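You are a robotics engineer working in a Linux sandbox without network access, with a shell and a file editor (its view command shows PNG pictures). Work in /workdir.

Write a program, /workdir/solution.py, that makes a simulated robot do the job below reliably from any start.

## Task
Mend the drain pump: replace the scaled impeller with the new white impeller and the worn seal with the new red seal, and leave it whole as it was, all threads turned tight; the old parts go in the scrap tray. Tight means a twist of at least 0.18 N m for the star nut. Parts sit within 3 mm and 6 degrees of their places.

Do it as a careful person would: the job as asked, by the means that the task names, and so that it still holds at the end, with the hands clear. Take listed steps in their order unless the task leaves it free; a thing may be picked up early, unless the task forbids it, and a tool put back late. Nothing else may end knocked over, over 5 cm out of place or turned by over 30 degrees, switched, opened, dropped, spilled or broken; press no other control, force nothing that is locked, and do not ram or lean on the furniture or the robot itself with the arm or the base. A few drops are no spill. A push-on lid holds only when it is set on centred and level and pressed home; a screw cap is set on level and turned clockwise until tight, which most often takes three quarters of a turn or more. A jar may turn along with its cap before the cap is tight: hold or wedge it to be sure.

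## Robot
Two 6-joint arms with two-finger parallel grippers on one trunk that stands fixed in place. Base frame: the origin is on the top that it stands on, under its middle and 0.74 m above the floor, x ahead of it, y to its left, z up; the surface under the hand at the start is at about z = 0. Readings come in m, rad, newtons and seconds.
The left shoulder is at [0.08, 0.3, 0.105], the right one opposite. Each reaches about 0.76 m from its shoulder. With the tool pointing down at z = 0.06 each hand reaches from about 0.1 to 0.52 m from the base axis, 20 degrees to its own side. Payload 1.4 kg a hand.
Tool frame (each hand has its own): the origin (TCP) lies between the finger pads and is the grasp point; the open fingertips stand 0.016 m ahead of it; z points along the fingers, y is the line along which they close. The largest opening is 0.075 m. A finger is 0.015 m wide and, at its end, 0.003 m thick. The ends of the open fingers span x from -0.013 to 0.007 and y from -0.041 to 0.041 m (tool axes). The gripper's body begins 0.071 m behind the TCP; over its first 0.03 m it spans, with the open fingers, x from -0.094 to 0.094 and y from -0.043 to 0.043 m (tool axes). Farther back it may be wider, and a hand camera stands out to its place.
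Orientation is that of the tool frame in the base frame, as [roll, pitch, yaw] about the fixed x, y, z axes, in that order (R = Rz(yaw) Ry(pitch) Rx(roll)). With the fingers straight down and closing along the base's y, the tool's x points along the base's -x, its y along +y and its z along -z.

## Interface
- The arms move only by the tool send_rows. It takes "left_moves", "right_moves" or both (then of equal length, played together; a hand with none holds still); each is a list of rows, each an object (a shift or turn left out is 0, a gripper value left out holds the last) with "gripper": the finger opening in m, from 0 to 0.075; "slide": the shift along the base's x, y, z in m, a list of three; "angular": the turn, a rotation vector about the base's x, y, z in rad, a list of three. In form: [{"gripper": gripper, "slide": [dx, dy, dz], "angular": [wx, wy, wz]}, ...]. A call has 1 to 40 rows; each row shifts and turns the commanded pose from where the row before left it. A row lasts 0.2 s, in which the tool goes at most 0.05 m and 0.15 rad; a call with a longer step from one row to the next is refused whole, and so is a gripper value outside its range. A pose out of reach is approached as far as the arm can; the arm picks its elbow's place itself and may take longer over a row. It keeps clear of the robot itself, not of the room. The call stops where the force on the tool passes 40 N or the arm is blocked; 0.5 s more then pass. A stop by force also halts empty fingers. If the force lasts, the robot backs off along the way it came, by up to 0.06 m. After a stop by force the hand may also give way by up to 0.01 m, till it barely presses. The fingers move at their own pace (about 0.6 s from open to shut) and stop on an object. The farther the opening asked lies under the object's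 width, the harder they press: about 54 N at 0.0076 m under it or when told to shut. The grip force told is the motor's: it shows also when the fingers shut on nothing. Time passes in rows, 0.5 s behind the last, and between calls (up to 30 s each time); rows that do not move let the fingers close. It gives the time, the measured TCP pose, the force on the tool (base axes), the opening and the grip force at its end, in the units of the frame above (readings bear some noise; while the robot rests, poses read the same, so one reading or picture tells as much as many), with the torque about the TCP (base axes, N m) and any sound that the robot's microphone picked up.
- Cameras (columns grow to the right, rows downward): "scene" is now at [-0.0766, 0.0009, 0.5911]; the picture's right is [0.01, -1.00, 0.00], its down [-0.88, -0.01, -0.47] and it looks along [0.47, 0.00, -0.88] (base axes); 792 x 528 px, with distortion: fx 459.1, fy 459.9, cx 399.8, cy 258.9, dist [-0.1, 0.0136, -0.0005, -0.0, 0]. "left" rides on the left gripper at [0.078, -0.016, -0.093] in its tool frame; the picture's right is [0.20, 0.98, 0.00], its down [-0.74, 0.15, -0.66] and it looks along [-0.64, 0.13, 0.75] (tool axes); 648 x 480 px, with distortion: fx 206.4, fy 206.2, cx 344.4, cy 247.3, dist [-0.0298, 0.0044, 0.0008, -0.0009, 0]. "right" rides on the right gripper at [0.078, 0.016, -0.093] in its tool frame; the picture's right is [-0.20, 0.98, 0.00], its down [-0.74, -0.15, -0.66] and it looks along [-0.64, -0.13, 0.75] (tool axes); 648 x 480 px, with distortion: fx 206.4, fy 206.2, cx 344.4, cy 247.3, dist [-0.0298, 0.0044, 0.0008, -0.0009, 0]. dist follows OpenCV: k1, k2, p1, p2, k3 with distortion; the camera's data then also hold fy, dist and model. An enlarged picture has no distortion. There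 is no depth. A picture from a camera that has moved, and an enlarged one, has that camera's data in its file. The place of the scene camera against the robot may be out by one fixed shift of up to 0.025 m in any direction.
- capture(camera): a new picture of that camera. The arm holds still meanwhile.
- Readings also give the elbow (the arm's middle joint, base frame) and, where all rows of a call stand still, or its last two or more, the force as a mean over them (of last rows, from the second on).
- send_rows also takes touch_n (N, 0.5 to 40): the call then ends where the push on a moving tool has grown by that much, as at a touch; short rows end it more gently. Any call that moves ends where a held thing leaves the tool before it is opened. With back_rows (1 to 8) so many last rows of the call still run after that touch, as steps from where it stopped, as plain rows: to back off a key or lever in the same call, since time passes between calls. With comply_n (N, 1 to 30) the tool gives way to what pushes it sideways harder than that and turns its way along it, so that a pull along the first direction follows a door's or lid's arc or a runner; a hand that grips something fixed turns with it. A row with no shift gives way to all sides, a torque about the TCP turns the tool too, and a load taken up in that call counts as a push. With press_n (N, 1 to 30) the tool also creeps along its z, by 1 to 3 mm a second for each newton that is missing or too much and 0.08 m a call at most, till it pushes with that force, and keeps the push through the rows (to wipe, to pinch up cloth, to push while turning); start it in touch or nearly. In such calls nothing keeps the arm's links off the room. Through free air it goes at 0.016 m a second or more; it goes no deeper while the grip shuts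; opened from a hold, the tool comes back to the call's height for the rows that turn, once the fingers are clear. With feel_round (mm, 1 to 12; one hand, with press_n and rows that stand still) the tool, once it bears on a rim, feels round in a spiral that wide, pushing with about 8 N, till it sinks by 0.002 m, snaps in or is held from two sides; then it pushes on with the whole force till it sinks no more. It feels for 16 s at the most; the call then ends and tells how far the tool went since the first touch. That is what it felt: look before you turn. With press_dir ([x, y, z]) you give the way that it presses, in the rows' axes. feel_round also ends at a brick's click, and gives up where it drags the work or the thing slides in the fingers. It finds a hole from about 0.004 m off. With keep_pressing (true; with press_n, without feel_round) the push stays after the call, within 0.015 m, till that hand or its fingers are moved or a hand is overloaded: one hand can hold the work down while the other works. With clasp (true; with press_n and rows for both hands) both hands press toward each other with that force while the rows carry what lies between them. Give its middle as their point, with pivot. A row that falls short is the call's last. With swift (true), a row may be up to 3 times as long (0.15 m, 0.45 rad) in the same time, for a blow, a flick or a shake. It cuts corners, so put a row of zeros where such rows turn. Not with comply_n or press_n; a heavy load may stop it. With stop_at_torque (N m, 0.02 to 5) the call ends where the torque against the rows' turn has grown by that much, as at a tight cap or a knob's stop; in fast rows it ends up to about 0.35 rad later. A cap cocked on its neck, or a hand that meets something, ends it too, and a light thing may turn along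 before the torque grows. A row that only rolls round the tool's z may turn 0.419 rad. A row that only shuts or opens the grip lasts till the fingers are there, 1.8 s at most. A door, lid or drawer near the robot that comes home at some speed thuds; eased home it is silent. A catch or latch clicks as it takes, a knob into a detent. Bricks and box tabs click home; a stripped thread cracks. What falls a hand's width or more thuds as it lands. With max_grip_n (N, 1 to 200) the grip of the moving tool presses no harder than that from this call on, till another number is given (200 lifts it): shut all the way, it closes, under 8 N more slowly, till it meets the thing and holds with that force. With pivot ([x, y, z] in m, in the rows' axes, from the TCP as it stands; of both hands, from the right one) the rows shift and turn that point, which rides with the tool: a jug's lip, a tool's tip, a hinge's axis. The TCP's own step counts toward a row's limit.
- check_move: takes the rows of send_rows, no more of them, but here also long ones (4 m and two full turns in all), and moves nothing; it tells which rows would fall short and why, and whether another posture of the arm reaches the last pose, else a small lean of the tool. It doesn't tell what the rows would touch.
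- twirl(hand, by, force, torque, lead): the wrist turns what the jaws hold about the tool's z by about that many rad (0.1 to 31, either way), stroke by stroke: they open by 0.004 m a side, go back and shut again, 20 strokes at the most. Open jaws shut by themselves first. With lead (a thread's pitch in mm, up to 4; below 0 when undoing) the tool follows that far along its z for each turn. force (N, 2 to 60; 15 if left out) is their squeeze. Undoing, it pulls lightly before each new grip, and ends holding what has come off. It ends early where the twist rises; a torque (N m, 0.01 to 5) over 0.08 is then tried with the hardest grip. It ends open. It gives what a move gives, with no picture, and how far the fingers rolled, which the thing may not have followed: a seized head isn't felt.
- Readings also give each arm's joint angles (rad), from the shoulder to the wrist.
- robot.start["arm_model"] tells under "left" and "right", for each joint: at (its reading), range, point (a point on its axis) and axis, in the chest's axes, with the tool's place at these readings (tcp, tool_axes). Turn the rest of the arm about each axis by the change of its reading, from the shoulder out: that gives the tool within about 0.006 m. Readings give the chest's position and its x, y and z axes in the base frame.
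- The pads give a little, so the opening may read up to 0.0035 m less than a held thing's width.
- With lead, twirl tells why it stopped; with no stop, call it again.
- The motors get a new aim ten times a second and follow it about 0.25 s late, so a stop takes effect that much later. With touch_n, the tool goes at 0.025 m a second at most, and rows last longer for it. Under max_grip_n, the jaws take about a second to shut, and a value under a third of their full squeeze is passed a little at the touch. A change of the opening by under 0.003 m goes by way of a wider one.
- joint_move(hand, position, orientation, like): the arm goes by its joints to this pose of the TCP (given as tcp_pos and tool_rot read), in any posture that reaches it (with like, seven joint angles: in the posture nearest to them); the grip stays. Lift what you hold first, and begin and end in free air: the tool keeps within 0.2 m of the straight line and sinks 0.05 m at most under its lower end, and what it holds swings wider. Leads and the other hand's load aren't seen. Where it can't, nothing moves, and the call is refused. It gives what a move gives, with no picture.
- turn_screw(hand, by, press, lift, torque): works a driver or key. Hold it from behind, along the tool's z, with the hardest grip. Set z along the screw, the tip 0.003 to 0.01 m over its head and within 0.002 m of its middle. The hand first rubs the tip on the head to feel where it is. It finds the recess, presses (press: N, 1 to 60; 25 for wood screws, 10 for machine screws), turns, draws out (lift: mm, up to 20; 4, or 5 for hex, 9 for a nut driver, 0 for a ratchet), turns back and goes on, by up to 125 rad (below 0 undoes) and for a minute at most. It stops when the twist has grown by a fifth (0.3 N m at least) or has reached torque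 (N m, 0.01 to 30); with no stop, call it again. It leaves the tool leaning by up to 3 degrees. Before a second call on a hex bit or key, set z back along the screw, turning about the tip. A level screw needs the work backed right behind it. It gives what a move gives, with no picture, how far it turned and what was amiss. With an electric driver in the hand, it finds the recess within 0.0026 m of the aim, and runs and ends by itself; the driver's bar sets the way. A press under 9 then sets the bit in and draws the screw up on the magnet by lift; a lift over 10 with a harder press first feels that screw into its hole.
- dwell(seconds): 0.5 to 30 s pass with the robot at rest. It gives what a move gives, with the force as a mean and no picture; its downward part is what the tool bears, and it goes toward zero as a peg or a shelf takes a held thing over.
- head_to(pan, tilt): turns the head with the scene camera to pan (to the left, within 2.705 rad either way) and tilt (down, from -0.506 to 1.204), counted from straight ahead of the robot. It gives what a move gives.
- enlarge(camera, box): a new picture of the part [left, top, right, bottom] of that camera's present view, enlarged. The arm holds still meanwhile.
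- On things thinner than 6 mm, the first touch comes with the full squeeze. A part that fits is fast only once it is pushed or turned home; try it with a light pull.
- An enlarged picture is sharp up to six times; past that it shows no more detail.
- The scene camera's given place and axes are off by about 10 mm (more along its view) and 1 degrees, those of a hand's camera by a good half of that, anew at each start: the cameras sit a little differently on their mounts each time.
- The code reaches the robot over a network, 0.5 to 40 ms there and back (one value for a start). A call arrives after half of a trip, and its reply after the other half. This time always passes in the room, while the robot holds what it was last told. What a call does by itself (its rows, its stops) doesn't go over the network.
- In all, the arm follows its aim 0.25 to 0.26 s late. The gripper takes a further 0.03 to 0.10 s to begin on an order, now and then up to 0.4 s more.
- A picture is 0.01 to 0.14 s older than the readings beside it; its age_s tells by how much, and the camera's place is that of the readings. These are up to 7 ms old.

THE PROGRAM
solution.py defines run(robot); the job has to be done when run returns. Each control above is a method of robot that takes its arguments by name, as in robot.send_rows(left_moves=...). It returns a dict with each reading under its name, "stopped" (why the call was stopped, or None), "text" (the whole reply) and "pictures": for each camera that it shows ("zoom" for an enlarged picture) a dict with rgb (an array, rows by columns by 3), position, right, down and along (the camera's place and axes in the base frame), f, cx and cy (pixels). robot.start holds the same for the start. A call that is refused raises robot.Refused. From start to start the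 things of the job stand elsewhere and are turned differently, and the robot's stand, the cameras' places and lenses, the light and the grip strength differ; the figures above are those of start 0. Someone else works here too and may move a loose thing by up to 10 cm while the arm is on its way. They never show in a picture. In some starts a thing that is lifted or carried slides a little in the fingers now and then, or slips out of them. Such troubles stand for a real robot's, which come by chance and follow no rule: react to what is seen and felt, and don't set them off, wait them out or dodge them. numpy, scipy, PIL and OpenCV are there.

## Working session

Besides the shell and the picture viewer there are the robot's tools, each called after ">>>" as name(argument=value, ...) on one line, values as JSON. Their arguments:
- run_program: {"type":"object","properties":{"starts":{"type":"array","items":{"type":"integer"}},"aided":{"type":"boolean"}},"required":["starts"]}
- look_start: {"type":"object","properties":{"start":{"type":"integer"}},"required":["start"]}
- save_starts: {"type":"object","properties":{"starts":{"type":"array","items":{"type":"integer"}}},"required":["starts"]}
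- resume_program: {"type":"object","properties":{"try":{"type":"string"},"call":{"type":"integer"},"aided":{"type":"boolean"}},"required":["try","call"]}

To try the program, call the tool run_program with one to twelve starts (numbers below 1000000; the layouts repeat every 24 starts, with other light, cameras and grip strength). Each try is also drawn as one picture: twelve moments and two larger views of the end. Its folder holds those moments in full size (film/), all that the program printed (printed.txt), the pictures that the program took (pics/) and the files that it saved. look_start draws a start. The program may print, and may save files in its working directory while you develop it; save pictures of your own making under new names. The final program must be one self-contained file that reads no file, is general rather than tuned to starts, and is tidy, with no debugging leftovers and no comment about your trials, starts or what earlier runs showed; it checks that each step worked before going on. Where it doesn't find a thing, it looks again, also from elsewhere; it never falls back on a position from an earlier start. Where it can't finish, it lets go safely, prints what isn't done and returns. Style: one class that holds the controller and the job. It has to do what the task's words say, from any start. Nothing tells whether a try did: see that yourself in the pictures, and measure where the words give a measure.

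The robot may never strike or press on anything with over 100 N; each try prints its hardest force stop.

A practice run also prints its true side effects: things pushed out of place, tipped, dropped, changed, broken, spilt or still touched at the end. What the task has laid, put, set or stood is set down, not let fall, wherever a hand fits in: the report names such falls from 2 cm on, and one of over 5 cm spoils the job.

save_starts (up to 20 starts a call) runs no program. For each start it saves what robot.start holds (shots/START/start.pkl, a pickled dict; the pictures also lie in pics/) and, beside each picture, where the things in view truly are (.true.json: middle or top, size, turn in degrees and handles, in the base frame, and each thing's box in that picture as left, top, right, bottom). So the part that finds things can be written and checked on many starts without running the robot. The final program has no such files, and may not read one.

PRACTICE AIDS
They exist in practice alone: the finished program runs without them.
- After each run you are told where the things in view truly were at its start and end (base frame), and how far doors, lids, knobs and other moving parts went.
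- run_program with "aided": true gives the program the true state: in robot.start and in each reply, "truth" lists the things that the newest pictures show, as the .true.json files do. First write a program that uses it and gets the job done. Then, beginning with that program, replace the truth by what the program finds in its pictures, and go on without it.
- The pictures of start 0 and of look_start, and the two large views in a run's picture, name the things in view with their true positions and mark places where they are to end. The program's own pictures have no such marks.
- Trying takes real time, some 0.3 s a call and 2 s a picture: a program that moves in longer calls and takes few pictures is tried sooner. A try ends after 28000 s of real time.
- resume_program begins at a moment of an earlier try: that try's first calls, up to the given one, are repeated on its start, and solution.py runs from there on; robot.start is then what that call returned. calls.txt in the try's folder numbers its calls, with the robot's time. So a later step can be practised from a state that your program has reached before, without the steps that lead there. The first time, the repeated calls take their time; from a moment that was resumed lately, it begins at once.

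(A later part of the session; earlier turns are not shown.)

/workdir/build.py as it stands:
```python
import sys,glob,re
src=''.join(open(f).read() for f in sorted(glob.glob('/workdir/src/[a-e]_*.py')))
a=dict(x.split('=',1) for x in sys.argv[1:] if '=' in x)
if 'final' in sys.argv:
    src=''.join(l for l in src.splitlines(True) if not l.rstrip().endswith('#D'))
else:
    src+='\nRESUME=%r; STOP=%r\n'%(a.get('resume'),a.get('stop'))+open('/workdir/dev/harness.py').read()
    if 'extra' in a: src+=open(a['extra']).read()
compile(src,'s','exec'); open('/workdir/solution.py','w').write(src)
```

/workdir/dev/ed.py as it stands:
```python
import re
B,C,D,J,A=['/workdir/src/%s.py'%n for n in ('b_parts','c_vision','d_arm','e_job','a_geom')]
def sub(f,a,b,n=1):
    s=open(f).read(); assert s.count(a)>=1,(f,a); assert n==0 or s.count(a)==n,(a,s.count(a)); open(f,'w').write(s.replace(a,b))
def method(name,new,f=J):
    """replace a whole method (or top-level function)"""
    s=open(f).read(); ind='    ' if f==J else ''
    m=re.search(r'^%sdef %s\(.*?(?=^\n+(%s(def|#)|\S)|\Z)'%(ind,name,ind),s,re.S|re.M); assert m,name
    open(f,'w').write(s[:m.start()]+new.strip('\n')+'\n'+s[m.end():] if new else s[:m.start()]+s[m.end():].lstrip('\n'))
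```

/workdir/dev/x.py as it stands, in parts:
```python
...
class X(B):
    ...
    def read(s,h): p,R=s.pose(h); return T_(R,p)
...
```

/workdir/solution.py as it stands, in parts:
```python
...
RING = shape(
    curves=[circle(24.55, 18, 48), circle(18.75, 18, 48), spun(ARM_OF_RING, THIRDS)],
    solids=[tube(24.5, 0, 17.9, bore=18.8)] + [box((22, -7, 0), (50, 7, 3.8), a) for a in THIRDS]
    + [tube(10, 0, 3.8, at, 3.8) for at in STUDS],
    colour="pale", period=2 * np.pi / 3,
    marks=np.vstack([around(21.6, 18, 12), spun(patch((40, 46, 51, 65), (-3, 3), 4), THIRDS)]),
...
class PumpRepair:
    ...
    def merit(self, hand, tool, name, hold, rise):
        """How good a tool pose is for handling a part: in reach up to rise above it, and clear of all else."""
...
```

```bash
cd /workdir; sed -n 300,620p src/e_job.py
```

```text
        return self.close_up(self.hand, apply(self.eye[self.hand] @ inverse(self.tool()), points))

    def hiders(self, view, but, camera=None):
        """All that may hide a thing in a picture, as solids with their poses in the camera's frame."""
        into = inverse(view["camera"] if camera is None else camera)
        names = self.fitted + ["scrap tray"] * (but in self.fallen or but in SCRAP)
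        others = [(PARTS[name][0]["solids"], into @ self.where[name]) for name in names if name != but]
        if but != "pump":
            others.append((PUMP["solids"], into @ self.pump))
        if self.held not in (None, but) and view["fingers"]:
            others.append((PARTS[self.held][0]["solids"], self.eye[self.hand] @ self.grasp))
        return others + view["fingers"]

    def calibrate(self):
        """Find where the hand's camera truly sits, by the fingers, and how far the arm is off, by the pump."""
        hand, arm = self.hand, self.arms[self.hand]
        toward = bearing(arm, self.pump[:3, 3]) * (1 if hand == "left" else -1)
        for outward in (toward + 0.7, toward + 1.2, 1.0, 0.0):
            self.travel(self.perch(hand, outward, 220, 0.2), 75)
            view = self.picture(hand, [170, 170, 540, 444])
            fingers, given = finger_shape(hand, self.width()), inverse(view["camera"]) @ self.reckoned(hand)
            edges = visible_edges(view, fingers, given, ())
            steps = np.arange(-15, 15.1, 1.5)
            shifts = np.stack(np.meshgrid(steps, steps, steps), -1).reshape(-1, 3)
            support = edge_support(view, project(view, apply(given, edges[:, None, :3] + shifts)),
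                                   drawn(view, edges, given)[1], 3.0)
            guesses = [given @ pose(shifts[k]) for k in np.argsort(-support)[:5]]
            eye, share, _ = best_fit(view, fingers, guesses, (), [10] * 3 + [0.005] * 3)
            self.note("eye", share, twist_of(inverse(given) @ eye))  #D
            if share > 0.75:
                break
        else:
            raise RuntimeError(f"the {hand} camera does not show its fingers")
        self.eye[hand] = eye
        sightings = 0
        for short, roll in ((30, 0.0), (-20, 0.9), (-20, -0.9), (60, 0.0), (0, 0.0)):
            self.travel(self.over(self.pump[:3, 3], short) @ upright((0, 0, 0), roll))
            view = self.picture(hand)
            if self.sight_pump(view, lost=sightings == 0):
                self.map_table(view)
                sightings += 1
            if sightings == 3:
                return
        raise RuntimeError(f"the {hand} camera does not find the pump")

    def sight_pump(self, view, lost=False):
        """Place the camera by the pump in its picture, and learn from that how far the arm is off."""
        hand, arm, error = self.hand, self.arms[self.hand], self.error[self.hand]
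        placed = inverse(view["camera"]) @ self.pump
        spread, share = [20] * 3 + [0.06] * 3, 0
        for span in (70,) if lost else (0, 30):
            others = self.hiders(view, "pump")
            tries = [(z, a) for z in (-10, 0, 10) for a in np.arange(-3, 4) * 0.04] if lost else [(0, 0)]
            guesses = [placed @ upright((0, 0, z), a) for z, a in tries]
            fit = best_fit(view, PUMP, slide(view, PUMP, guesses, others, span, 6) if span else guesses, others, spread)
            if fit[1] > 0:
                others = self.hiders(view, "pump", self.pump @ inverse(fit[0]))
                seen, share, covariance = refine(view, PUMP, fit[0], others, spread, reaches=(4, 3, 2, 2))
            if share > 0.7:
                break
        if share < 0.6:
            self.note("pump not seen", share)  #D
            return False
        view["camera"] = self.pump @ inverse(seen)
        self.doubt[hand] += np.diag([0.0015] * 6 + [0.5] * 3) ** 2
        joints, before = joints_for(arm, self.reckoned(hand))[0], error.copy()
        measured = inverse(self.pump) @ view["camera"] @ self.eye[hand]
        for _ in range(2):
            tool, points, axes = forward(arm, joints + error[:6])
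            miss = twist_of(measured @ inverse(pose(error[6:]) @ tool) @ self.pump)
            self.note("pump q%.2f" % share, "miss", miss * [1, 1, 1, 57, 57, 57]) if _ == 0 else None  #D
            jacobian = np.c_[np.r_[np.cross(axes, self.pump[:3, 3] - points), np.eye(3)] @ self.pump[:3, :3],
                             np.r_[axes, np.zeros((3, 3))] @ self.pump[:3, :3]].T
            noise = covariance + np.diag([0.4] * 3 + [0.002] * 3) ** 2
            gain = self.doubt[hand] @ jacobian.T @ np.linalg.inv(jacobian @ self.doubt[hand] @ jacobian.T + noise)
            error[:] = before + gain @ (miss + jacobian @ (error - before))
        self.doubt[hand] -= gain @ jacobian @ self.doubt[hand]
        return True

    def look_at_pump(self):
        """A picture of the pump and the fingers, with the camera placed by the pump."""
        points = np.vstack([apply(self.pump, PUMP["curves"][:, :3]), apply(self.tool(), around(32, 0, 8))])
        for closely in (True, False):
            view = self.look_at(points) if closely else self.picture(self.hand)
            if self.sight_pump(view):
                return view
        raise LookupError("the pump is not in sight")

    def sight_part(self, view, name, expected, spread, span=0):
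        """Fit a part near its expected pose; gives its pose and the share of its edges that were met."""
        part, others = PARTS[name][0], self.hiders(view, name)
        placed, period = inverse(view["camera"]) @ expected, part["period"]
        spread = [spread[0]] * 2 + [spread[1]] + [spread[2]] * 2 + [1.0]
        guesses = [placed @ upright((0, 0, 0), a) for a in (np.arange(4) * period / 4 if 0 < period < 2 else [0])]
        if span:
            heights = [guess @ pose((0, 0, z)) for guess in guesses for z in (-5, 0, 5)]
            guesses += slide(view, part, heights, others, span, 4)
        fits = [best_fit(view, part, guesses, others, spread, placed)]
        if period and part is not TRAY and fits[0][1] > 0.2:
            turned = best_turn(view, part, fits[0][0], others, period / 2 if span or period < 2 else 0.3)
            placed = placed @ upright((0, 0, 0), yaw_of(inverse(placed) @ turned))
            fits.append(refine(view, part, turned, others, spread, placed))
        fit = max(fits, key=lambda fit: fit[1])
        if 0.2 < fit[1] < 0.75:
            guesses = slide(view, part, [fit[0] @ pose((0, 0, z)) for z in (-3, 0, 3)], others, 12, 3)
            fit = max(fit, best_fit(view, part, guesses, others, spread, placed), key=lambda fit: fit[1])
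        return view["camera"] @ fit[0], fit[1]

    def sight_held(self):
        """Measure how the part sits in the fingers."""
        view = self.close_up(self.hand, apply(self.eye[self.hand] @ self.grasp, extent(self.held)))
        tool = self.tool()
        seen, share = self.sight_part(view, self.held, tool @ self.grasp, (1.5, 1.5, 0.015))
        for tilt in (0.0, 0.25, -0.25, 0.5, -0.5):
            if share < 0.7:
                swung = pose((0, 0, PINCH), turn([0, tilt, 0])) @ pose((0, 0, -PINCH))
                fit = self.sight_part(view, self.held, tool @ swung @ self.grasp, (6, 6, 0.15), 40)
                seen, share = fit if fit[1] > share + 0.1 else (seen, share)
        self.note("held q%.2f" % share, "moved", twist_of(inverse(self.grasp) @ inverse(tool) @ seen) * [1, 1, 1, 57, 57, 57])  #D
        if share > 0.5:
            self.grasp = inverse(tool) @ seen

    def held_over_pump(self):
        """Where the held part is, measured against the pump."""
        camera = self.look_at_pump()["camera"]
        self.sight_held()
        return camera @ self.eye[self.hand] @ self.grasp

    def sight_loose(self, name):
        """Measure closely a loose part that is about where it is thought to be; tells whether it is."""
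        view = self.look_at(apply(self.where[name], extent(name)))
        spread, enough = ((6, 6, 0.1), 0.5) if name in self.fallen else ((5, 4, 0.015), 0.45)
        seen, share = self.sight_part(view, name, self.where[name], spread, 24)
        self.note("standing q%.2f" % share, twist_of(inverse(self.where[name]) @ seen) * [1, 1, 1, 57, 57, 57], self.true(name) if name in self.fallen else "")  #D
        if share > enough:
            self.where[name] = settled(PARTS[name][0], seen)
        return share > enough

    def spot(self, view, name, middle, half):
        """Look for an upright thing on the table by its colours and edges; gives how sure that is, and its pose."""
        part, found = PARTS[name][0], [(0.0, None)]
        levels = (SPARE_BLOCK_HEIGHT, 0.0) if name == "red seal" else (0.0,)
        spots = [spot for level in levels for spot in colour_spots(view, part, COLOUR_OF[name], level, middle, half, 8)]
        spots = sorted((spot for spot in spots if self.has_room(name, spot[1])), key=lambda spot: -spot[0])
        for colours, where in spots[:4 * len(levels)]:
            if colours > 0.35:
                seen, share = self.sight_part(view, name, where, (15, 5, 0.02), 12)
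                if self.has_room(name, seen):
                    found.append((colours * share, settled(part, seen, np.pi)))
        merit, where = max(found, key=lambda item: item[0])
        if merit and name in self.where and part["period"] > 2:
            where = nearest_turn(part, where, self.where[name])
        return merit, where

    def has_room(self, name, where):
        """Whether a thing could be at a place: neither in the table or the pump, nor where another is known to be."""
        part = PARTS[name][0]
        centre = apply(where, centre_of(part))
        if name in self.fallen:
            depth = -distance_to(apply(inverse(self.pump), [centre]), PUMP["solids"])[0]
            sunk = apply(where, part["points"])[:, 2].min() < -12 or depth > (0 if part is NUT else 5)
        else:
            sunk = distance_to(apply(inverse(self.pump), [(*centre[:2], 6)]), PUMP["solids"])[0] < 0
        alike = ("clamp ring", "housing") if name == "worn seal" else ()
        rivals = [self.where[other][:2, 3] for other in self.where
                  if other != name and (PARTS[other][0] is part or other in alike)]
        return not sunk and all(np.linalg.norm(rival - centre[:2]) > 22 for rival in rivals)

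    def ground_in(self, view, name):
        """The map's cells, on the table, the pump's plate or the tray, and which of them a picture shows
        covered by something that is not accounted for."""
        cells = patch(MAP_X, MAP_Y, 0).reshape(*self.free.shape, 3)
        known, bare = (self.tall > 0) & (cells[..., 0] > -60), colour_at(view, colour_map(view, "table"), cells)
        for where, half, level, colour in ((self.pump @ pose((-5, 0, 0)), (82, 82), 12.5, "pale"),
                                           (self.where["scrap tray"], (79, 54), 4.5, "yellow")):
            inside = (np.abs(apply(inverse(where), cells)[..., :2]) < half).all(-1)
            cells[inside, 2], known[inside] = where[2, 3] + level, True
            bare[inside] = colour_at(view, colour_map(view, colour), cells[inside])
        into = inverse(view["camera"])
        strange = known & in_sight(view, apply(into, cells)) & (bare < 0.3)
        loose = [(PARTS[other][0]["solids"], into @ where) for other, where in self.where.items() if other != name]
        for solids, placed in self.hiders(view, name) + loose + [(STAND_SOLIDS, into)]:
            lifted = apply(inverse(placed) @ into, cells[strange] + (0, 0, 3))
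            strange[strange] = ~hidden(lifted, inverse(placed)[:3, 3], solids, -2)
        return cells, strange

    def suspects(self, view, name):
        """Where a picture shows something that may be a lost part, with the ground's level; the likeliest first."""
        cells, strange = self.ground_in(view, name)
        own = strange * (0.25 + colour_at(view, colour_map(view, COLOUR_OF[name]), cells))
        own[~self.free & (cells[..., 2] == 0)] *= 0.4
        size = (10 if name in NUTS else 19) / CELL
        density = cv2.GaussianBlur(own.astype(np.float32), (0, 0), size) * (3 if PARTS[name][0] is SEAL else 1)
        peaks = (density == cv2.dilate(density, np.ones((9, 9)))) & (density > 0.06)
        places, toward = cells[peaks], view["camera"][:3, 3] - cells[peaks]
        away = np.linalg.norm(places[:, :2] - self.where[name][:2, 3], axis=1)
        order = np.argsort(away / 120 - np.log(np.minimum(density[peaks], 0.5)))
        return [(places[k] + toward[k] * 14 / toward[k, 2], [places[k, 2]]) for k in order]

    def inspect(self, name, place, levels):
        """Look from two sides for a part that lies anyhow near a place; gives how sure that is, and its pose."""
        part, views, found = PARTS[name][0], [], [(0.0, None)]
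        half = 24 if part is NUT else 40
        self.use(min(HANDS, key=lambda hand: self.reach(hand, place) - 100 * (hand == self.hand)))
        for roll in (-0.8, 0.8):
            self.travel(self.over(place, 10, 260) @ upright((0, 0, 0), roll), 75)
            views.append(self.look_at(place + around(half + np.abs(part["points"][:, :2]).max() * 0.7, 0, 8)))
        for first, second in (views, views[::-1]):
            for guess in any_pose(first, part, COLOUR_OF[name], place, levels, half):
                seen, share = self.sight_part(first, name, guess, (3, 3, 0.1))
                if share > 0.4 and self.has_room(name, seen):
                    seen, again = self.sight_part(second, name, seen, (3, 3, 0.05), 16)
                    collar = np.mean([collar_agreement(view, seen) for view in views]) if part is NUT else 1.0
                    letdowns = sum(np.linalg.norm(apply(seen, centre_of(part)) - old) < 6 for old in self.doubtful)
                    found.append(((share * again) ** 0.5 * collar * 0.85 ** letdowns, seen))
        return max(found, key=lambda item: item[0])

    def hunt(self, name):
        """Find a part that may lie anywhere and in any way."""
        self.fallen.add(name)
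        part = PARTS[name][0]
        last, best, tried = apply(self.where[name], centre_of(part)), (0.45, None), np.zeros((1, 3))
        hints = [(np.r_[last[:2], 20], (0, 12))]
        if np.linalg.norm(last[:2] - self.pump[:2, 3]) < 160:
            hints.insert(0, (self.pump[:3, 3] + (0, 0, 80), (40, 52, 64, 76, 88)))
        for view in chain([self.picture(self.hand)], self.sweeps(last)):
            self.map_table(view)
            self.map_tall_things()
            new = [item for item in self.suspects(view, name) if np.linalg.norm(tried - item[0], axis=1).min() > 20]
            for place, levels in new[:1] + hints + new[1:2]:
                if best[0] < SURE:
                    tried = np.vstack([tried, place])
                    best = max(best, self.inspect(name, place, levels), key=lambda item: item[0])
                    self.note("inspect", name, place, levels, best[0], *(() if best[1] is None else (apply(best[1], centre_of(PARTS[name][0])), lean_of(best[1]) * 57.3)), self.true(name))  #D
            if best[0] >= SURE:
                break
            hints = []
        if best[1] is None:
            raise RuntimeError(f"the {name} is nowhere to be seen")
        seen = settled(part, best[1])
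        self.where[name] = seen if tipped(seen) or part is not RING else nearest_turn(part, seen, self.where[name])

    def map_table(self, view):
        """Mark where a picture shows the bare table."""
        cells = patch(MAP_X, MAP_Y, 0).reshape(*self.free.shape, 3)
        self.free |= colour_at(view, colour_map(view, "table"), cells) > 0.5

    def find_pump(self):
        """Place the scene camera by the arms' base plates, then find the pump in its picture."""
        view = self.picture("scene")
        given = inverse(view["camera"])
        guesses = slide(view, STAND, [given @ pose((0, 0, z)) for z in (-25, -12, 0, 12, 25)], (), 40, 3)
        placed, share, _ = best_fit(view, STAND, guesses, (), [20] * 3 + [0.02] * 3)
        self.note("stand", share, twist_of(view["camera"] @ placed))  #D
        view["camera"] = inverse(placed) if share > 0.5 else view["camera"]
        best, dark = (0.0, None), colour_map(view, "dark")
        for _, where in colour_spots(view, PUMP, "pale", 0, (200, 0), (250, 600), 8):
            placed = inverse(view["camera"]) @ where
            others = [(PARTS[name][0]["solids"], placed @ PARTS[name][1]) for name in self.fitted]
            guesses = slide(view, PUMP, [placed @ pose((0, 0, z)) for z in (-20, 0, 20)], others, 8, 1)
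            placed, share, _ = best_fit(view, PUMP, guesses, others, (30, 30, 10, 0.015, 0.015, 0.2), placed)
            heads = np.array([apply(view["camera"] @ placed @ PARTS[name][1], NUT["marks"]) for name in NUTS])
            best = max(best, (share * colour_at(view, dark, heads).mean(), placed), key=lambda item: item[0])
        if best[0] < 0.35:
            return None
        seen = view["camera"] @ best[1]
        self.pump = upright((*seen[:2, 3], 0), yaw_of(seen))
        self.note("pump", best[0], twist_of(seen) * [1, 1, 1, 57, 57, 57])  #D
        self.where = {name: self.pump @ PARTS[name][1] for name in self.fitted}
        view["camera"] = self.pump @ inverse(best[1])
        self.scene_fix = self.scene_fix @ given @ view["camera"]
        return view

    def sweeps(self, near):
        """Pictures of the whole table by the hands' cameras, from one place after another, the nearest first."""
        for hand in (self.hand, *(other for other in HANDS if other != self.hand)):
            perches = [self.perch(hand, *place) for place in SWEEP]
            for perch in sorted(perches, key=lambda perch: np.linalg.norm(perch[:3, 3] - near)):
                self.use(hand)
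                self.travel(perch, 75)
                yield self.picture(hand)

    def search(self, names, views):
        """Find upright things anywhere on the table, taking no more pictures than needed beyond those given."""
        sure = dict.fromkeys(names, 0.0)
        for view in chain(views, self.sweeps(self.pump[:3, 3])):
            self.map_table(view)
            for name in names:
                if sure[name] < 0.55:
                    merit, where = self.spot(view, name, (200, 0), (280, 720))
                    self.note("search", name, merit, None if where is None else where[:3, 3])  #D
                    if merit > max(sure[name], 0.3):
                        sure[name], self.where[name] = merit, where
            if min(sure.values()) >= 0.55:
                return
        for name in names:
            if not sure[name]:
                raise RuntimeError(f"the {name} is nowhere to be seen")

    def survey(self):
        """Find the pump, the spares and the tray, and map the table round them."""
        for attempt, pan in enumerate((None, None, 0.5, -0.5)):
            if pan is not None:
                self.reading.update(self.robot.head_to(pan=pan, tilt=1.05))
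            first = self.find_pump()
            for hand in HANDS if attempt == 0 else ():
                self.hand = hand
                self.rest()
            if first is not None:
                break
        else:
            raise RuntimeError("the pump is nowhere to be seen")
        self.hand = None
        views = [first, self.picture("scene")]
        self.main = min(HANDS, key=lambda hand: self.reach(hand, self.pump[:3, 3]))
        self.use(self.main)
        for outward in (0.0, 0.9):
            self.travel(self.perch(self.main, outward, 200))
            views.append(self.picture(self.main))
        for view in views:
            self.map_table(view)
```

```bash
cd /workdir; sed -n 620,912p src/e_job.py
```

```text
            self.map_table(view)
        self.search(["white impeller", "red seal", "scrap tray"], views)
        self.map_tall_things()

    def map_tall_things(self):
        """Whatever is neither table nor a known low thing counts as tall; keeps signed distances from its border."""
        def disc(size):
            return cv2.getStructuringElement(cv2.MORPH_ELLIPSE, (size, size))

        cells = patch(MAP_X, MAP_Y, 0)
        low = (cells[:, 0] < -20) | (np.abs(cells[:, 0] - 50) < 70) & (np.abs(np.abs(cells[:, 1]) - 300) < 115)
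        for where, half in [(pose(), 75), (self.pump, 105), (self.where["scrap tray"], (100, 75)),
                            (self.where["red seal"], 40), (self.where["white impeller"], 30)]:
            low |= (np.abs(apply(inverse(where), cells)[:, :2]) < half).all(1)
        table = cv2.morphologyEx(self.free.astype(np.uint8), cv2.MORPH_OPEN, disc(11))
        rest = ((table == 0) & ~low.reshape(table.shape)).astype(np.uint8)
        tall = rest & cv2.dilate(cv2.morphologyEx(rest, cv2.MORPH_OPEN, disc(23)), disc(13))
        self.tall = depth_in(tall == 0) - depth_in(tall)

    # ------------------------------------------------------------ planning

    def merit(self, hand, tool, name, hold, rise):
        """How good a tool pose is for handling a part: in reach up to rise above it, and clear of all else."""
        room = self.room(hand, tool)
        room = min(room, self.room(hand, raised(tool, rise))) if room > 0.05 else room
        if room < 0.05:
            return -np.inf
        gripper = gripper_points(hold[OPENING])
        points = apply(tool, gripper)
        things = [(PARTS[other][0], where) for other, where in self.where.items() if other != name]
        gaps = [distance_to(apply(inverse(where), points), thing.get("bulk", thing["solids"]))
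                for thing, where in things + [(PUMP, self.pump)] if np.linalg.norm(where[:2, 3] - tool[:2, 3]) < 230]
        gaps.append(np.where(gripper[:, 2] < -30, points[:, 2] - 4, 1e3))
        overlap = max(0, -np.min(gaps))
        if overlap > 4:
            return -np.inf
        outside = on_map(self.tall, points) - 8
        gaps += [distance_to(points, STAND_SOLIDS) - 10, np.maximum(outside, (points[:, 2] - 95 + 1.5 * outside) / 1.8)]
        gap = np.min(gaps, axis=0)
        crowding = np.log1p(np.exp((8 - gap.clip(-20)) / 4).sum())
        strain = 1.5 * abs(wrist_of(self.arms[hand], tool)[2]) + 20 * max(0, 0.15 - room)
        return 3 * min(gap.min(), 0) - 4 * crowding - 6 * overlap - strain

    def placings(self, hand, name, grasp, hold, goal, rise):
        """The ways to bring a part, held thus, to a goal: (merit, tool pose), best first."""
        part = PARTS[name][0]
        yaws = np.arange(0, 6.2, part["period"] if part["period"] > 2 and not tipped(self.where[name]) else 0.17)
        tools = [goal @ upright((0, 0, 0), yaw) @ inverse(footing(part, grasp, hold)) for yaw in yaws]
        ways = [(self.merit(hand, tool, name, hold, rise) - 6 * (part is RING and k > 0), tool)
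                for k, tool in enumerate(tools) if abs(wrist_of(self.arms[hand], tool)[2]) < 2.1]
        return sorted((way for way in ways if np.isfinite(way[0])), key=lambda way: -way[0])

    def grips(self, hand, name):
        """The ways in which a hand might take a part: (what speaks against it, hold, tool pose)."""
        part, where = PARTS[name][0], self.where[name]
        yaws = bearing(self.arms[hand], where[:3, 3]) + np.linspace(-2, 2, 25)
        tilts = () if tipped(where) else (0.0, 0.1, 0.2, 0.3, 0.4)
        usual = [(25 * tilt, part["holds"][0], usual_grip(part, where, yaw, tilt)) for tilt in tilts for yaw in yaws]
        return usual + righting_grips(name, where) if tipped(where) or name in self.fallen else usual

    def fit_to_go_on(self, name, hold):
        """Whether a part that is taken at this hold need not be set down and taken anew."""
        return name in SCRAP or not tipped(self.where[name]) and hold == PARTS[name][0]["holds"][0]

    def plan_grip(self, name, goal):
        """Choose the hand and the tool pose to take a part with; if it can be done, such that it then reaches goal."""
        part, where, options, onward = PARTS[name][0], self.where[name], [], {}
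        rise_here, rise_there = rise_for(name, name in self.fitted), rise_for(name, name not in self.fitted)
        detour = 40 if name in self.fallen else 150
        for hand in HANDS:
            for cost, hold, tool in self.grips(hand, name):
                grasp = inverse(tool) @ where
                merit = self.merit(hand, tool, name, hold, rise_here)
                if not np.isfinite(merit):
                    continue
                merit -= cost + 2 * (hand != self.hand)
                merit -= 12 * sum((np.abs(twist_of(inverse(old) @ tool)) < SAME_GRIP).all() for old in self.tried)
                if not self.fit_to_go_on(name, hold):
                    merit -= detour
                elif goal is None or part is NUT:
                    merit -= detour * (hand != self.main or part is NUT and cost > 0)
                else:
                    key = hand, *np.round(grasp[:3, 0 if part["period"] > 2 else 2:], 1).flat
                    if key not in onward:
                        onward[key] = self.placings(hand, name, grasp, hold, goal, rise_there)
                    merit += onward[key][0][0] if onward[key] else -detour
                options.append((merit, hand, hold, tool))
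        for merit, hand, hold, tool in sorted(options, key=lambda option: -option[0])[:60]:
            self.use(hand)
            if self.allowed(tool):
                self.note("plan", name, hand, "%.1f" % merit, wrist_of(self.arms[hand], tool), hold)  #D
                self.hold = hold
                return tool
        raise RuntimeError(f"the {name} is out of reach")

    def parking_places(self, name):
        """Free places on the table for the held part: (its pose there, tool pose), best first."""
        part, free = PARTS[name][0], self.free & (self.tall > 25)
        for other, where in self.where.items():
            if other != name and other not in self.fitted and "body" in PARTS[other][0]:
                corners = cv2.convexHull(np.rint(map_pixels(apply(where, PARTS[other][0]["body"]))).astype(np.int32))
                free &= cv2.fillConvexPoly(np.zeros(free.shape, np.uint8), corners, 1) == 0
        space = depth_in(free)
        spots = patch(MAP_X[::3], MAP_Y[::3], 0)
        reach = np.array([self.reach(hand, spots) for hand in (self.hand, self.main)])
        usable = (reach.min(0) > 170) & (reach.max(0) < 410) & (spots[:, 0] > 60)
        spots, reach = spots[usable], reach.max(0)[usable]
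        options = []
        for yaw in np.arange(0, 6.2, 0.5) if part["period"] > 2 else [0.0]:
            gap = on_map(space, spots[:, None] + spun(part["body"], [yaw])).min(1)
            away = np.linalg.norm(spots - self.pump[:3, 3], axis=1)
            score = np.minimum(gap, 30) + 0.2 * np.minimum(gap, 45) - 0.03 * away - 0.04 * np.abs(reach - 280)
            score -= 0.4 * np.maximum(170 - np.linalg.norm(spots, axis=1), 0)
            options += [(score[k], spots[k], yaw) for k in np.argsort(-score)[:200] if gap[k] > 10]
        places, tried, ground = [], [], footing(part, self.grasp, self.hold)
        rest = settled(part, inverse(ground) @ self.grasp, 0.3)
        regrips = righting_grips(name, rest)[:3] if tipped(rest) else []
        for score, spot, yaw in sorted(options, key=lambda option: -option[0]):
            if len(places) < 12 and all(np.linalg.norm(spot - s) > 25 or abs(yaw - y) > 0.6 for s, y in tried):
                tried.append((spot, yaw))
                ways = []
                for merit, tool in self.placings(self.hand, name, self.grasp, self.hold, upright(spot, yaw), 30):
                    if on_map(space, apply(tool @ self.grasp, part["points"])).min() > 6:
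                        where = tool @ ground
                        again = [self.merit(self.hand, where @ grip, name, hold, 30) for _, hold, grip in regrips]
                        ways.append((score + merit + max(-60, max(again, default=0)), where, tool))
                places += sorted(ways, key=lambda way: -way[0])[:1]
        return [place[1:] for place in sorted(places, key=lambda place: -place[0])]

    # ------------------------------------------------------------ taking and putting

    def correct(self, have, want):
        """Move the hand by what lies between a measured pose and the wanted one."""
        goal, flip = want @ inverse(have) @ self.aim(), pose(rotation=DOWN)
        if lean_of(goal @ flip) > max(0.55, lean_of(self.aim() @ flip) + 0.1) or self.room(self.hand, goal) < -0.01:
            raise LookupError("the hand cannot get into place")
        self.move(goal)

    def take(self, name, goal=None):
        """Get a part into the fingers, wherever it is."""
        if self.dropped == name:
            self.find_dropped(name)
        if name not in self.fitted:
            self.take_loose(name, goal)
        elif name in NUTS:
            self.unscrew(name)
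        else:
            self.take_from_pump(name, goal)

    def take_to_fit(self, name):
        """Take a part in the usual way; one that has fallen awkwardly is first stood on its foot in the open."""
        for _ in range(6):
            self.take(name, self.pump @ PARTS[name][1])
            if self.fit_to_go_on(name, self.hold):
                return
            self.park()
        raise RuntimeError(f"the {name} cannot be stood up")

    def take_from_pump(self, name, goal):
        """Guide the fingers round a fitted part by the picture of the pump, and lift it out."""
        tool = self.plan_grip(name, goal)
        self.travel(raised(tool, 30), self.hold[OPENING])
        self.look_at_pump()
        self.move(tool)
        have = self.look_at_pump()["camera"] @ self.eye[self.hand]
        if np.linalg.norm(have[:3, 3] - tool[:3, 3]) > 2:
            self.correct(have, tool)
        try:
            self.squeeze(name)
        except LookupError:
            self.lose(name, "was not between the fingers")
        self.lift_off(name, rise_for(name, True))

    def lift_off(self, name, rise):
        """Raise the gripped part clear of where it sat and see that it has come along."""
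        self.held, self.grasp = name, inverse(self.tool()) @ self.where[name]
        if name in self.fitted:
            self.fitted.remove(name)
        self.rise(rise, 4)
        self.sight_held()
        self.tried, self.doubtful = [], []

    def relocate(self, name):
        """Find a loose thing again from above; tells whether it is still about where it was."""
        part, old = PARTS[name][0], self.where[name]
        centre = apply(old, centre_of(part))
        if name in self.fallen:
            found, leeway = self.sight_loose(name), (8, 0.15)
            self.doubtful += [centre] * (not found)
        else:
            merit, where = self.spot(self.picture(self.hand), name, old[:2, 3], (140, 140))
            self.note("relocate", name, merit, None if where is None else where[:3, 3] - old[:3, 3], self.true(name))  #D
            found, leeway = merit >= 0.45, (20, 0.3)
            self.where[name] = where if found else old
        if not found and part is TRAY:
            self.search([name], [self.picture("scene")])
        elif not found:
            self.hunt(name)
        shift = shift_of(part, old, self.where[name])
        moved = np.linalg.norm(apply(shift, centre) - centre), np.linalg.norm(turn_of(shift[:3, :3]))
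        return found and np.less(moved, leeway).all() and tipped(old) == tipped(self.where[name])

    def find_dropped(self, name):
        """Find a part that has got lost: it may have fallen into its seat, or anywhere round about."""
        share = 0
        self.fallen.add(name)
        if np.linalg.norm(self.where[name][:2, 3] - self.pump[:2, 3]) < 160:
            self.use(self.main)
            self.travel(self.over(self.pump[:3, 3], 30), 75)
            seen, share = self.sight_fitted(name, self.seat_for(name, self.where[name]))
            self.note("fallen on seat", share, self.off_seat(name, seen), self.true(name))  #D
        if share > 0.6:
            self.where[name] = seen
        else:
            self.hunt(name)
        self.dropped = None
        if self.off_seat(name, self.where[name])[0] < 4 and not tipped(self.where[name]):
            self.fitted.append(name)
            self.fallen.remove(name)

    def take_loose(self, name, goal):
        """Go down to a loose part in stages, seeing at each that it is still there, and lift it."""
        part = PARTS[name][0]
        for _ in range(5):
            tool, planned = self.plan_grip(name, goal), self.where[name]
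            self.travel(raised(backed(tool, 30), 40), self.hold[OPENING])
            if self.relocate(name):
                break
        else:
            raise LookupError(f"the {name} does not stay in one place")
        on_part = shift_of(part, planned, self.where[name]) @ tool
        self.tried += [on_part] * (name in self.fallen)
        for height in (30, 0):
            self.move(self.eased(self.hand, backed(on_part, height)))
            if not self.sight_loose(name):
                raise LookupError(f"the {name} is not where it was")
            on_part = shift_of(part, planned, self.where[name]) @ tool
        if np.linalg.norm(on_part[:3, 3] - self.tool()[:3, 3]) > 1.5:
            self.correct(self.tool(), on_part)
        if part is SEAL and planned[2, 3] < 14 and not tipped(planned):
            self.lower(9)
        self.squeeze(name)
        self.lift_off(name, 30)

    def set_down(self, where):
        """Lower the held part until it is borne, let go, draw back and see how it stands."""
        name, part = self.held, PARTS[self.held][0]
        ground = footing(part, self.grasp, self.hold)
        yaw = yaw_of(nearest_turn(part, where, self.tool() @ ground))
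        self.move(raised(upright(where[:3, 3], yaw) @ inverse(ground), 9))
        if not self.lower(30):
            raise LookupError(f"nothing bears the {name}")
        place = self.tool() @ ground
        if min(place[2, 3], self.tool()[2, 3] - FINGERTIP) > where[2, 3] + 8:
            self.rule_out(where, 30)
            raise LookupError(f"something is in the way of the {name}")
        self.note("set down", name, place[:3, 3], "lag %.1f" % self.lag(), self.reading[self.hand + "_ft_force"])  #D
        place = upright((*place[:2, 3], where[2, 3]), yaw_of(place))
        self.where[name] = settled(part, place @ inverse(ground) @ self.grasp, 0.3)
        self.move(raised(self.aim(), self.lag() - 1))
        self.release(self.hold[OPENING])
        self.rise(30)
        if not self.sight_loose(name):
            self.rise(40)
            self.relocate(name)
        elif not tipped(self.where[name]):
            self.fallen.discard(name)

    def place_is_free(self, where):
        """Look at the table under the held part, and put on the map whatever stands there."""
        part, cells = PARTS[self.held][0], patch(MAP_X, MAP_Y, 0)
        lies = where @ inverse(footing(part, self.grasp, self.hold)) @ self.grasp
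        body = apply(lies, np.vstack([part["points"] * (scale, scale, 1) for scale in (0.3, 0.7, 1)])) * (1, 1, 0)
        near = np.flatnonzero(np.linalg.norm(cells - where[:3, 3], axis=1) < 90)
        near = near[np.linalg.norm(cells[near, None] - body, axis=2).min(1) < 10]
        view = self.look_at(cells[near])
        points = apply(inverse(view["camera"]), cells[near])
        taken = in_sight(view, points) & (colour_at(view, colour_map(view, "table"), cells[near]) < 0.2)
        for solids, placed in self.hiders(view, None) + [(part["solids"], self.eye[self.hand] @ self.grasp)]:
            taken &= ~hidden(apply(inverse(placed), points), inverse(placed)[:3, 3], solids, -4)
        self.note("place taken", taken.sum(), len(taken))  #D
        if taken.sum() > 5:
            self.free.flat[near[taken]] = False
            self.rule_out(where, 8)
        return taken.sum() <= 5

    def rule_out(self, where, radius):
        self.free[np.hypot(*np.ix_(MAP_X - where[0, 3], MAP_Y - where[1, 3])) < radius] = False

    def park(self):
        """Set the held part down on a free place of the table."""
        name = self.held
        for _ in range(5):
```

```bash
cd /workdir; cat > /tmp/e.py <<'EOF'
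exec(open('/workdir/dev/ed.py').read())
sub(J,'''        ways = [(self.merit(hand, tool, name, hold, rise) - 6 * (part is RING and k > 0), tool)
''','''        # The clamp ring fits in three ways, but had best go back on the pump as it was.
        astray = 15 * (part is RING and goal[2, 3] > 20)
        ways = [(self.merit(hand, tool, name, hold, rise) - astray * (k > 0), tool)
''',1)
EOF
python3 /tmp/e.py; grep -n "astray" src/*.py; grep -n "TRAY_ROOM\|\"clamp ring\":" src/*.py; python3 build.py "stop=fit the white impeller"; tail -c 2500 solution.py | head -60
```

```text
src/e_job.py:669:        astray = 15 * (part is RING and goal[2, 3] > 20)
src/e_job.py:670:        ways = [(self.merit(hand, tool, name, hold, rise) - astray * (k > 0), tool)
src/b_parts.py:53:TRAY_ROOM = (78, 53, 45)  # how far from the tray's origin the middle of a part in it can be
src/b_parts.py:132:    "clamp ring": (RING, pose((0, 0, 88.1))), "housing": (HOUSING, pose((0, 0, 61))),
src/e_job.py:1141:        if (np.abs(inside) > TRAY_ROOM).any():
ne, truth=r.get("truth")))
            return r
        return call
def state(j, full=True):
    d = {k: v for k, v in j.__dict__.items() if k not in ("robot", "out") and (full or k not in ("free", "tall"))}
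    d["reading"] = {k: v for k, v in d["reading"].items() if k not in ("pictures", "truth", "arm_model")}
    return d
class Dev(PumpRepair):
    def note(s, *a): print("%d/%.0f" % (s.base + len(s.robot.log), s.reading["clock"]), *["%.2f" % x if isinstance(x, float) else x for x in a], file=s.out, flush=True)
    def true(s, name):
        t = next((l["truth"] for l in s.robot.log[::-1] if l["truth"]), None)
        if not t or name is None: return ""
        key = {"housing": "pump housing"}.get(name, "star nut" if "nut" in name else name); p = s.where[name][:2, 3]
        c = sorted((x for x in t if x["name"] == key), key=lambda x: np.linalg.norm(np.array(x["centre"][:2]) * 1e3 - p))
        return "TRUE %s yaw %s tilt %s" % ([round(v * 1e3) for v in c[0]["centre"]], c[0]["yaw"], c[0]["tilt"]) if c else ""
    def bug(s, e):
        if type(e) is not LookupError: s.note(traceback.format_exc())
    def skip(s, label):
        if label in s.past: return True
        s.note("=====", label); s.calls = s.base + len(s.robot.log)
        pickle.dump(state(s), open("cp_%d.pkl" % s.calls, "wb")); s.past.append(label)
        if label == STOP: raise KeyboardInterrupt
def run(robot):
    spy = Spy(robot); t0 = time.time()
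    if RESUME:
        j = Dev.__new__(Dev); j.__dict__.update(pickle.load(open(RESUME, "rb"))); j.robot = spy; j.base = j.calls; j.reading.update(robot.start)
        j.__dict__.setdefault("fallen", {j.dropped} - {None})
    else:
        j = Dev(spy); j.past = []; j.base = 0
    spy.job = j; j.out = open("out.txt", "w")
    try: j.work()
    except KeyboardInterrupt: pass
    except Exception: j.note(traceback.format_exc()); print(traceback.format_exc()[-400:])
    finally:
        j.note("END real %.0f" % (time.time() - t0)); pickle.dump(spy.log, open("log.pkl", "wb")); pickle.dump(state(j), open("end.pkl", "wb"))
def _go_on(s, step, *a):
    if a and a[0] in s.__dict__.setdefault("lost", set()): return
    try: return PumpRepair.persist(s, step, *a)
    except RuntimeError as e:
        s.note("FATAL", e, s.true(a[0] if a else None)); s.lost |= set(a)
        if len(s.lost) > 2 or not a or a[0] in s.fitted or s.held: raise
        if a[0] in ("housing", "clamp ring"): s.lost |= {"clamp ring", *NUTS}
        s.dropped = None; s.get_clear()
```

```bash
cd /workdir; python3 build.py; grep -n "^RESUME" solution.py
```

```text
1975:RESUME=None; STOP=None
```

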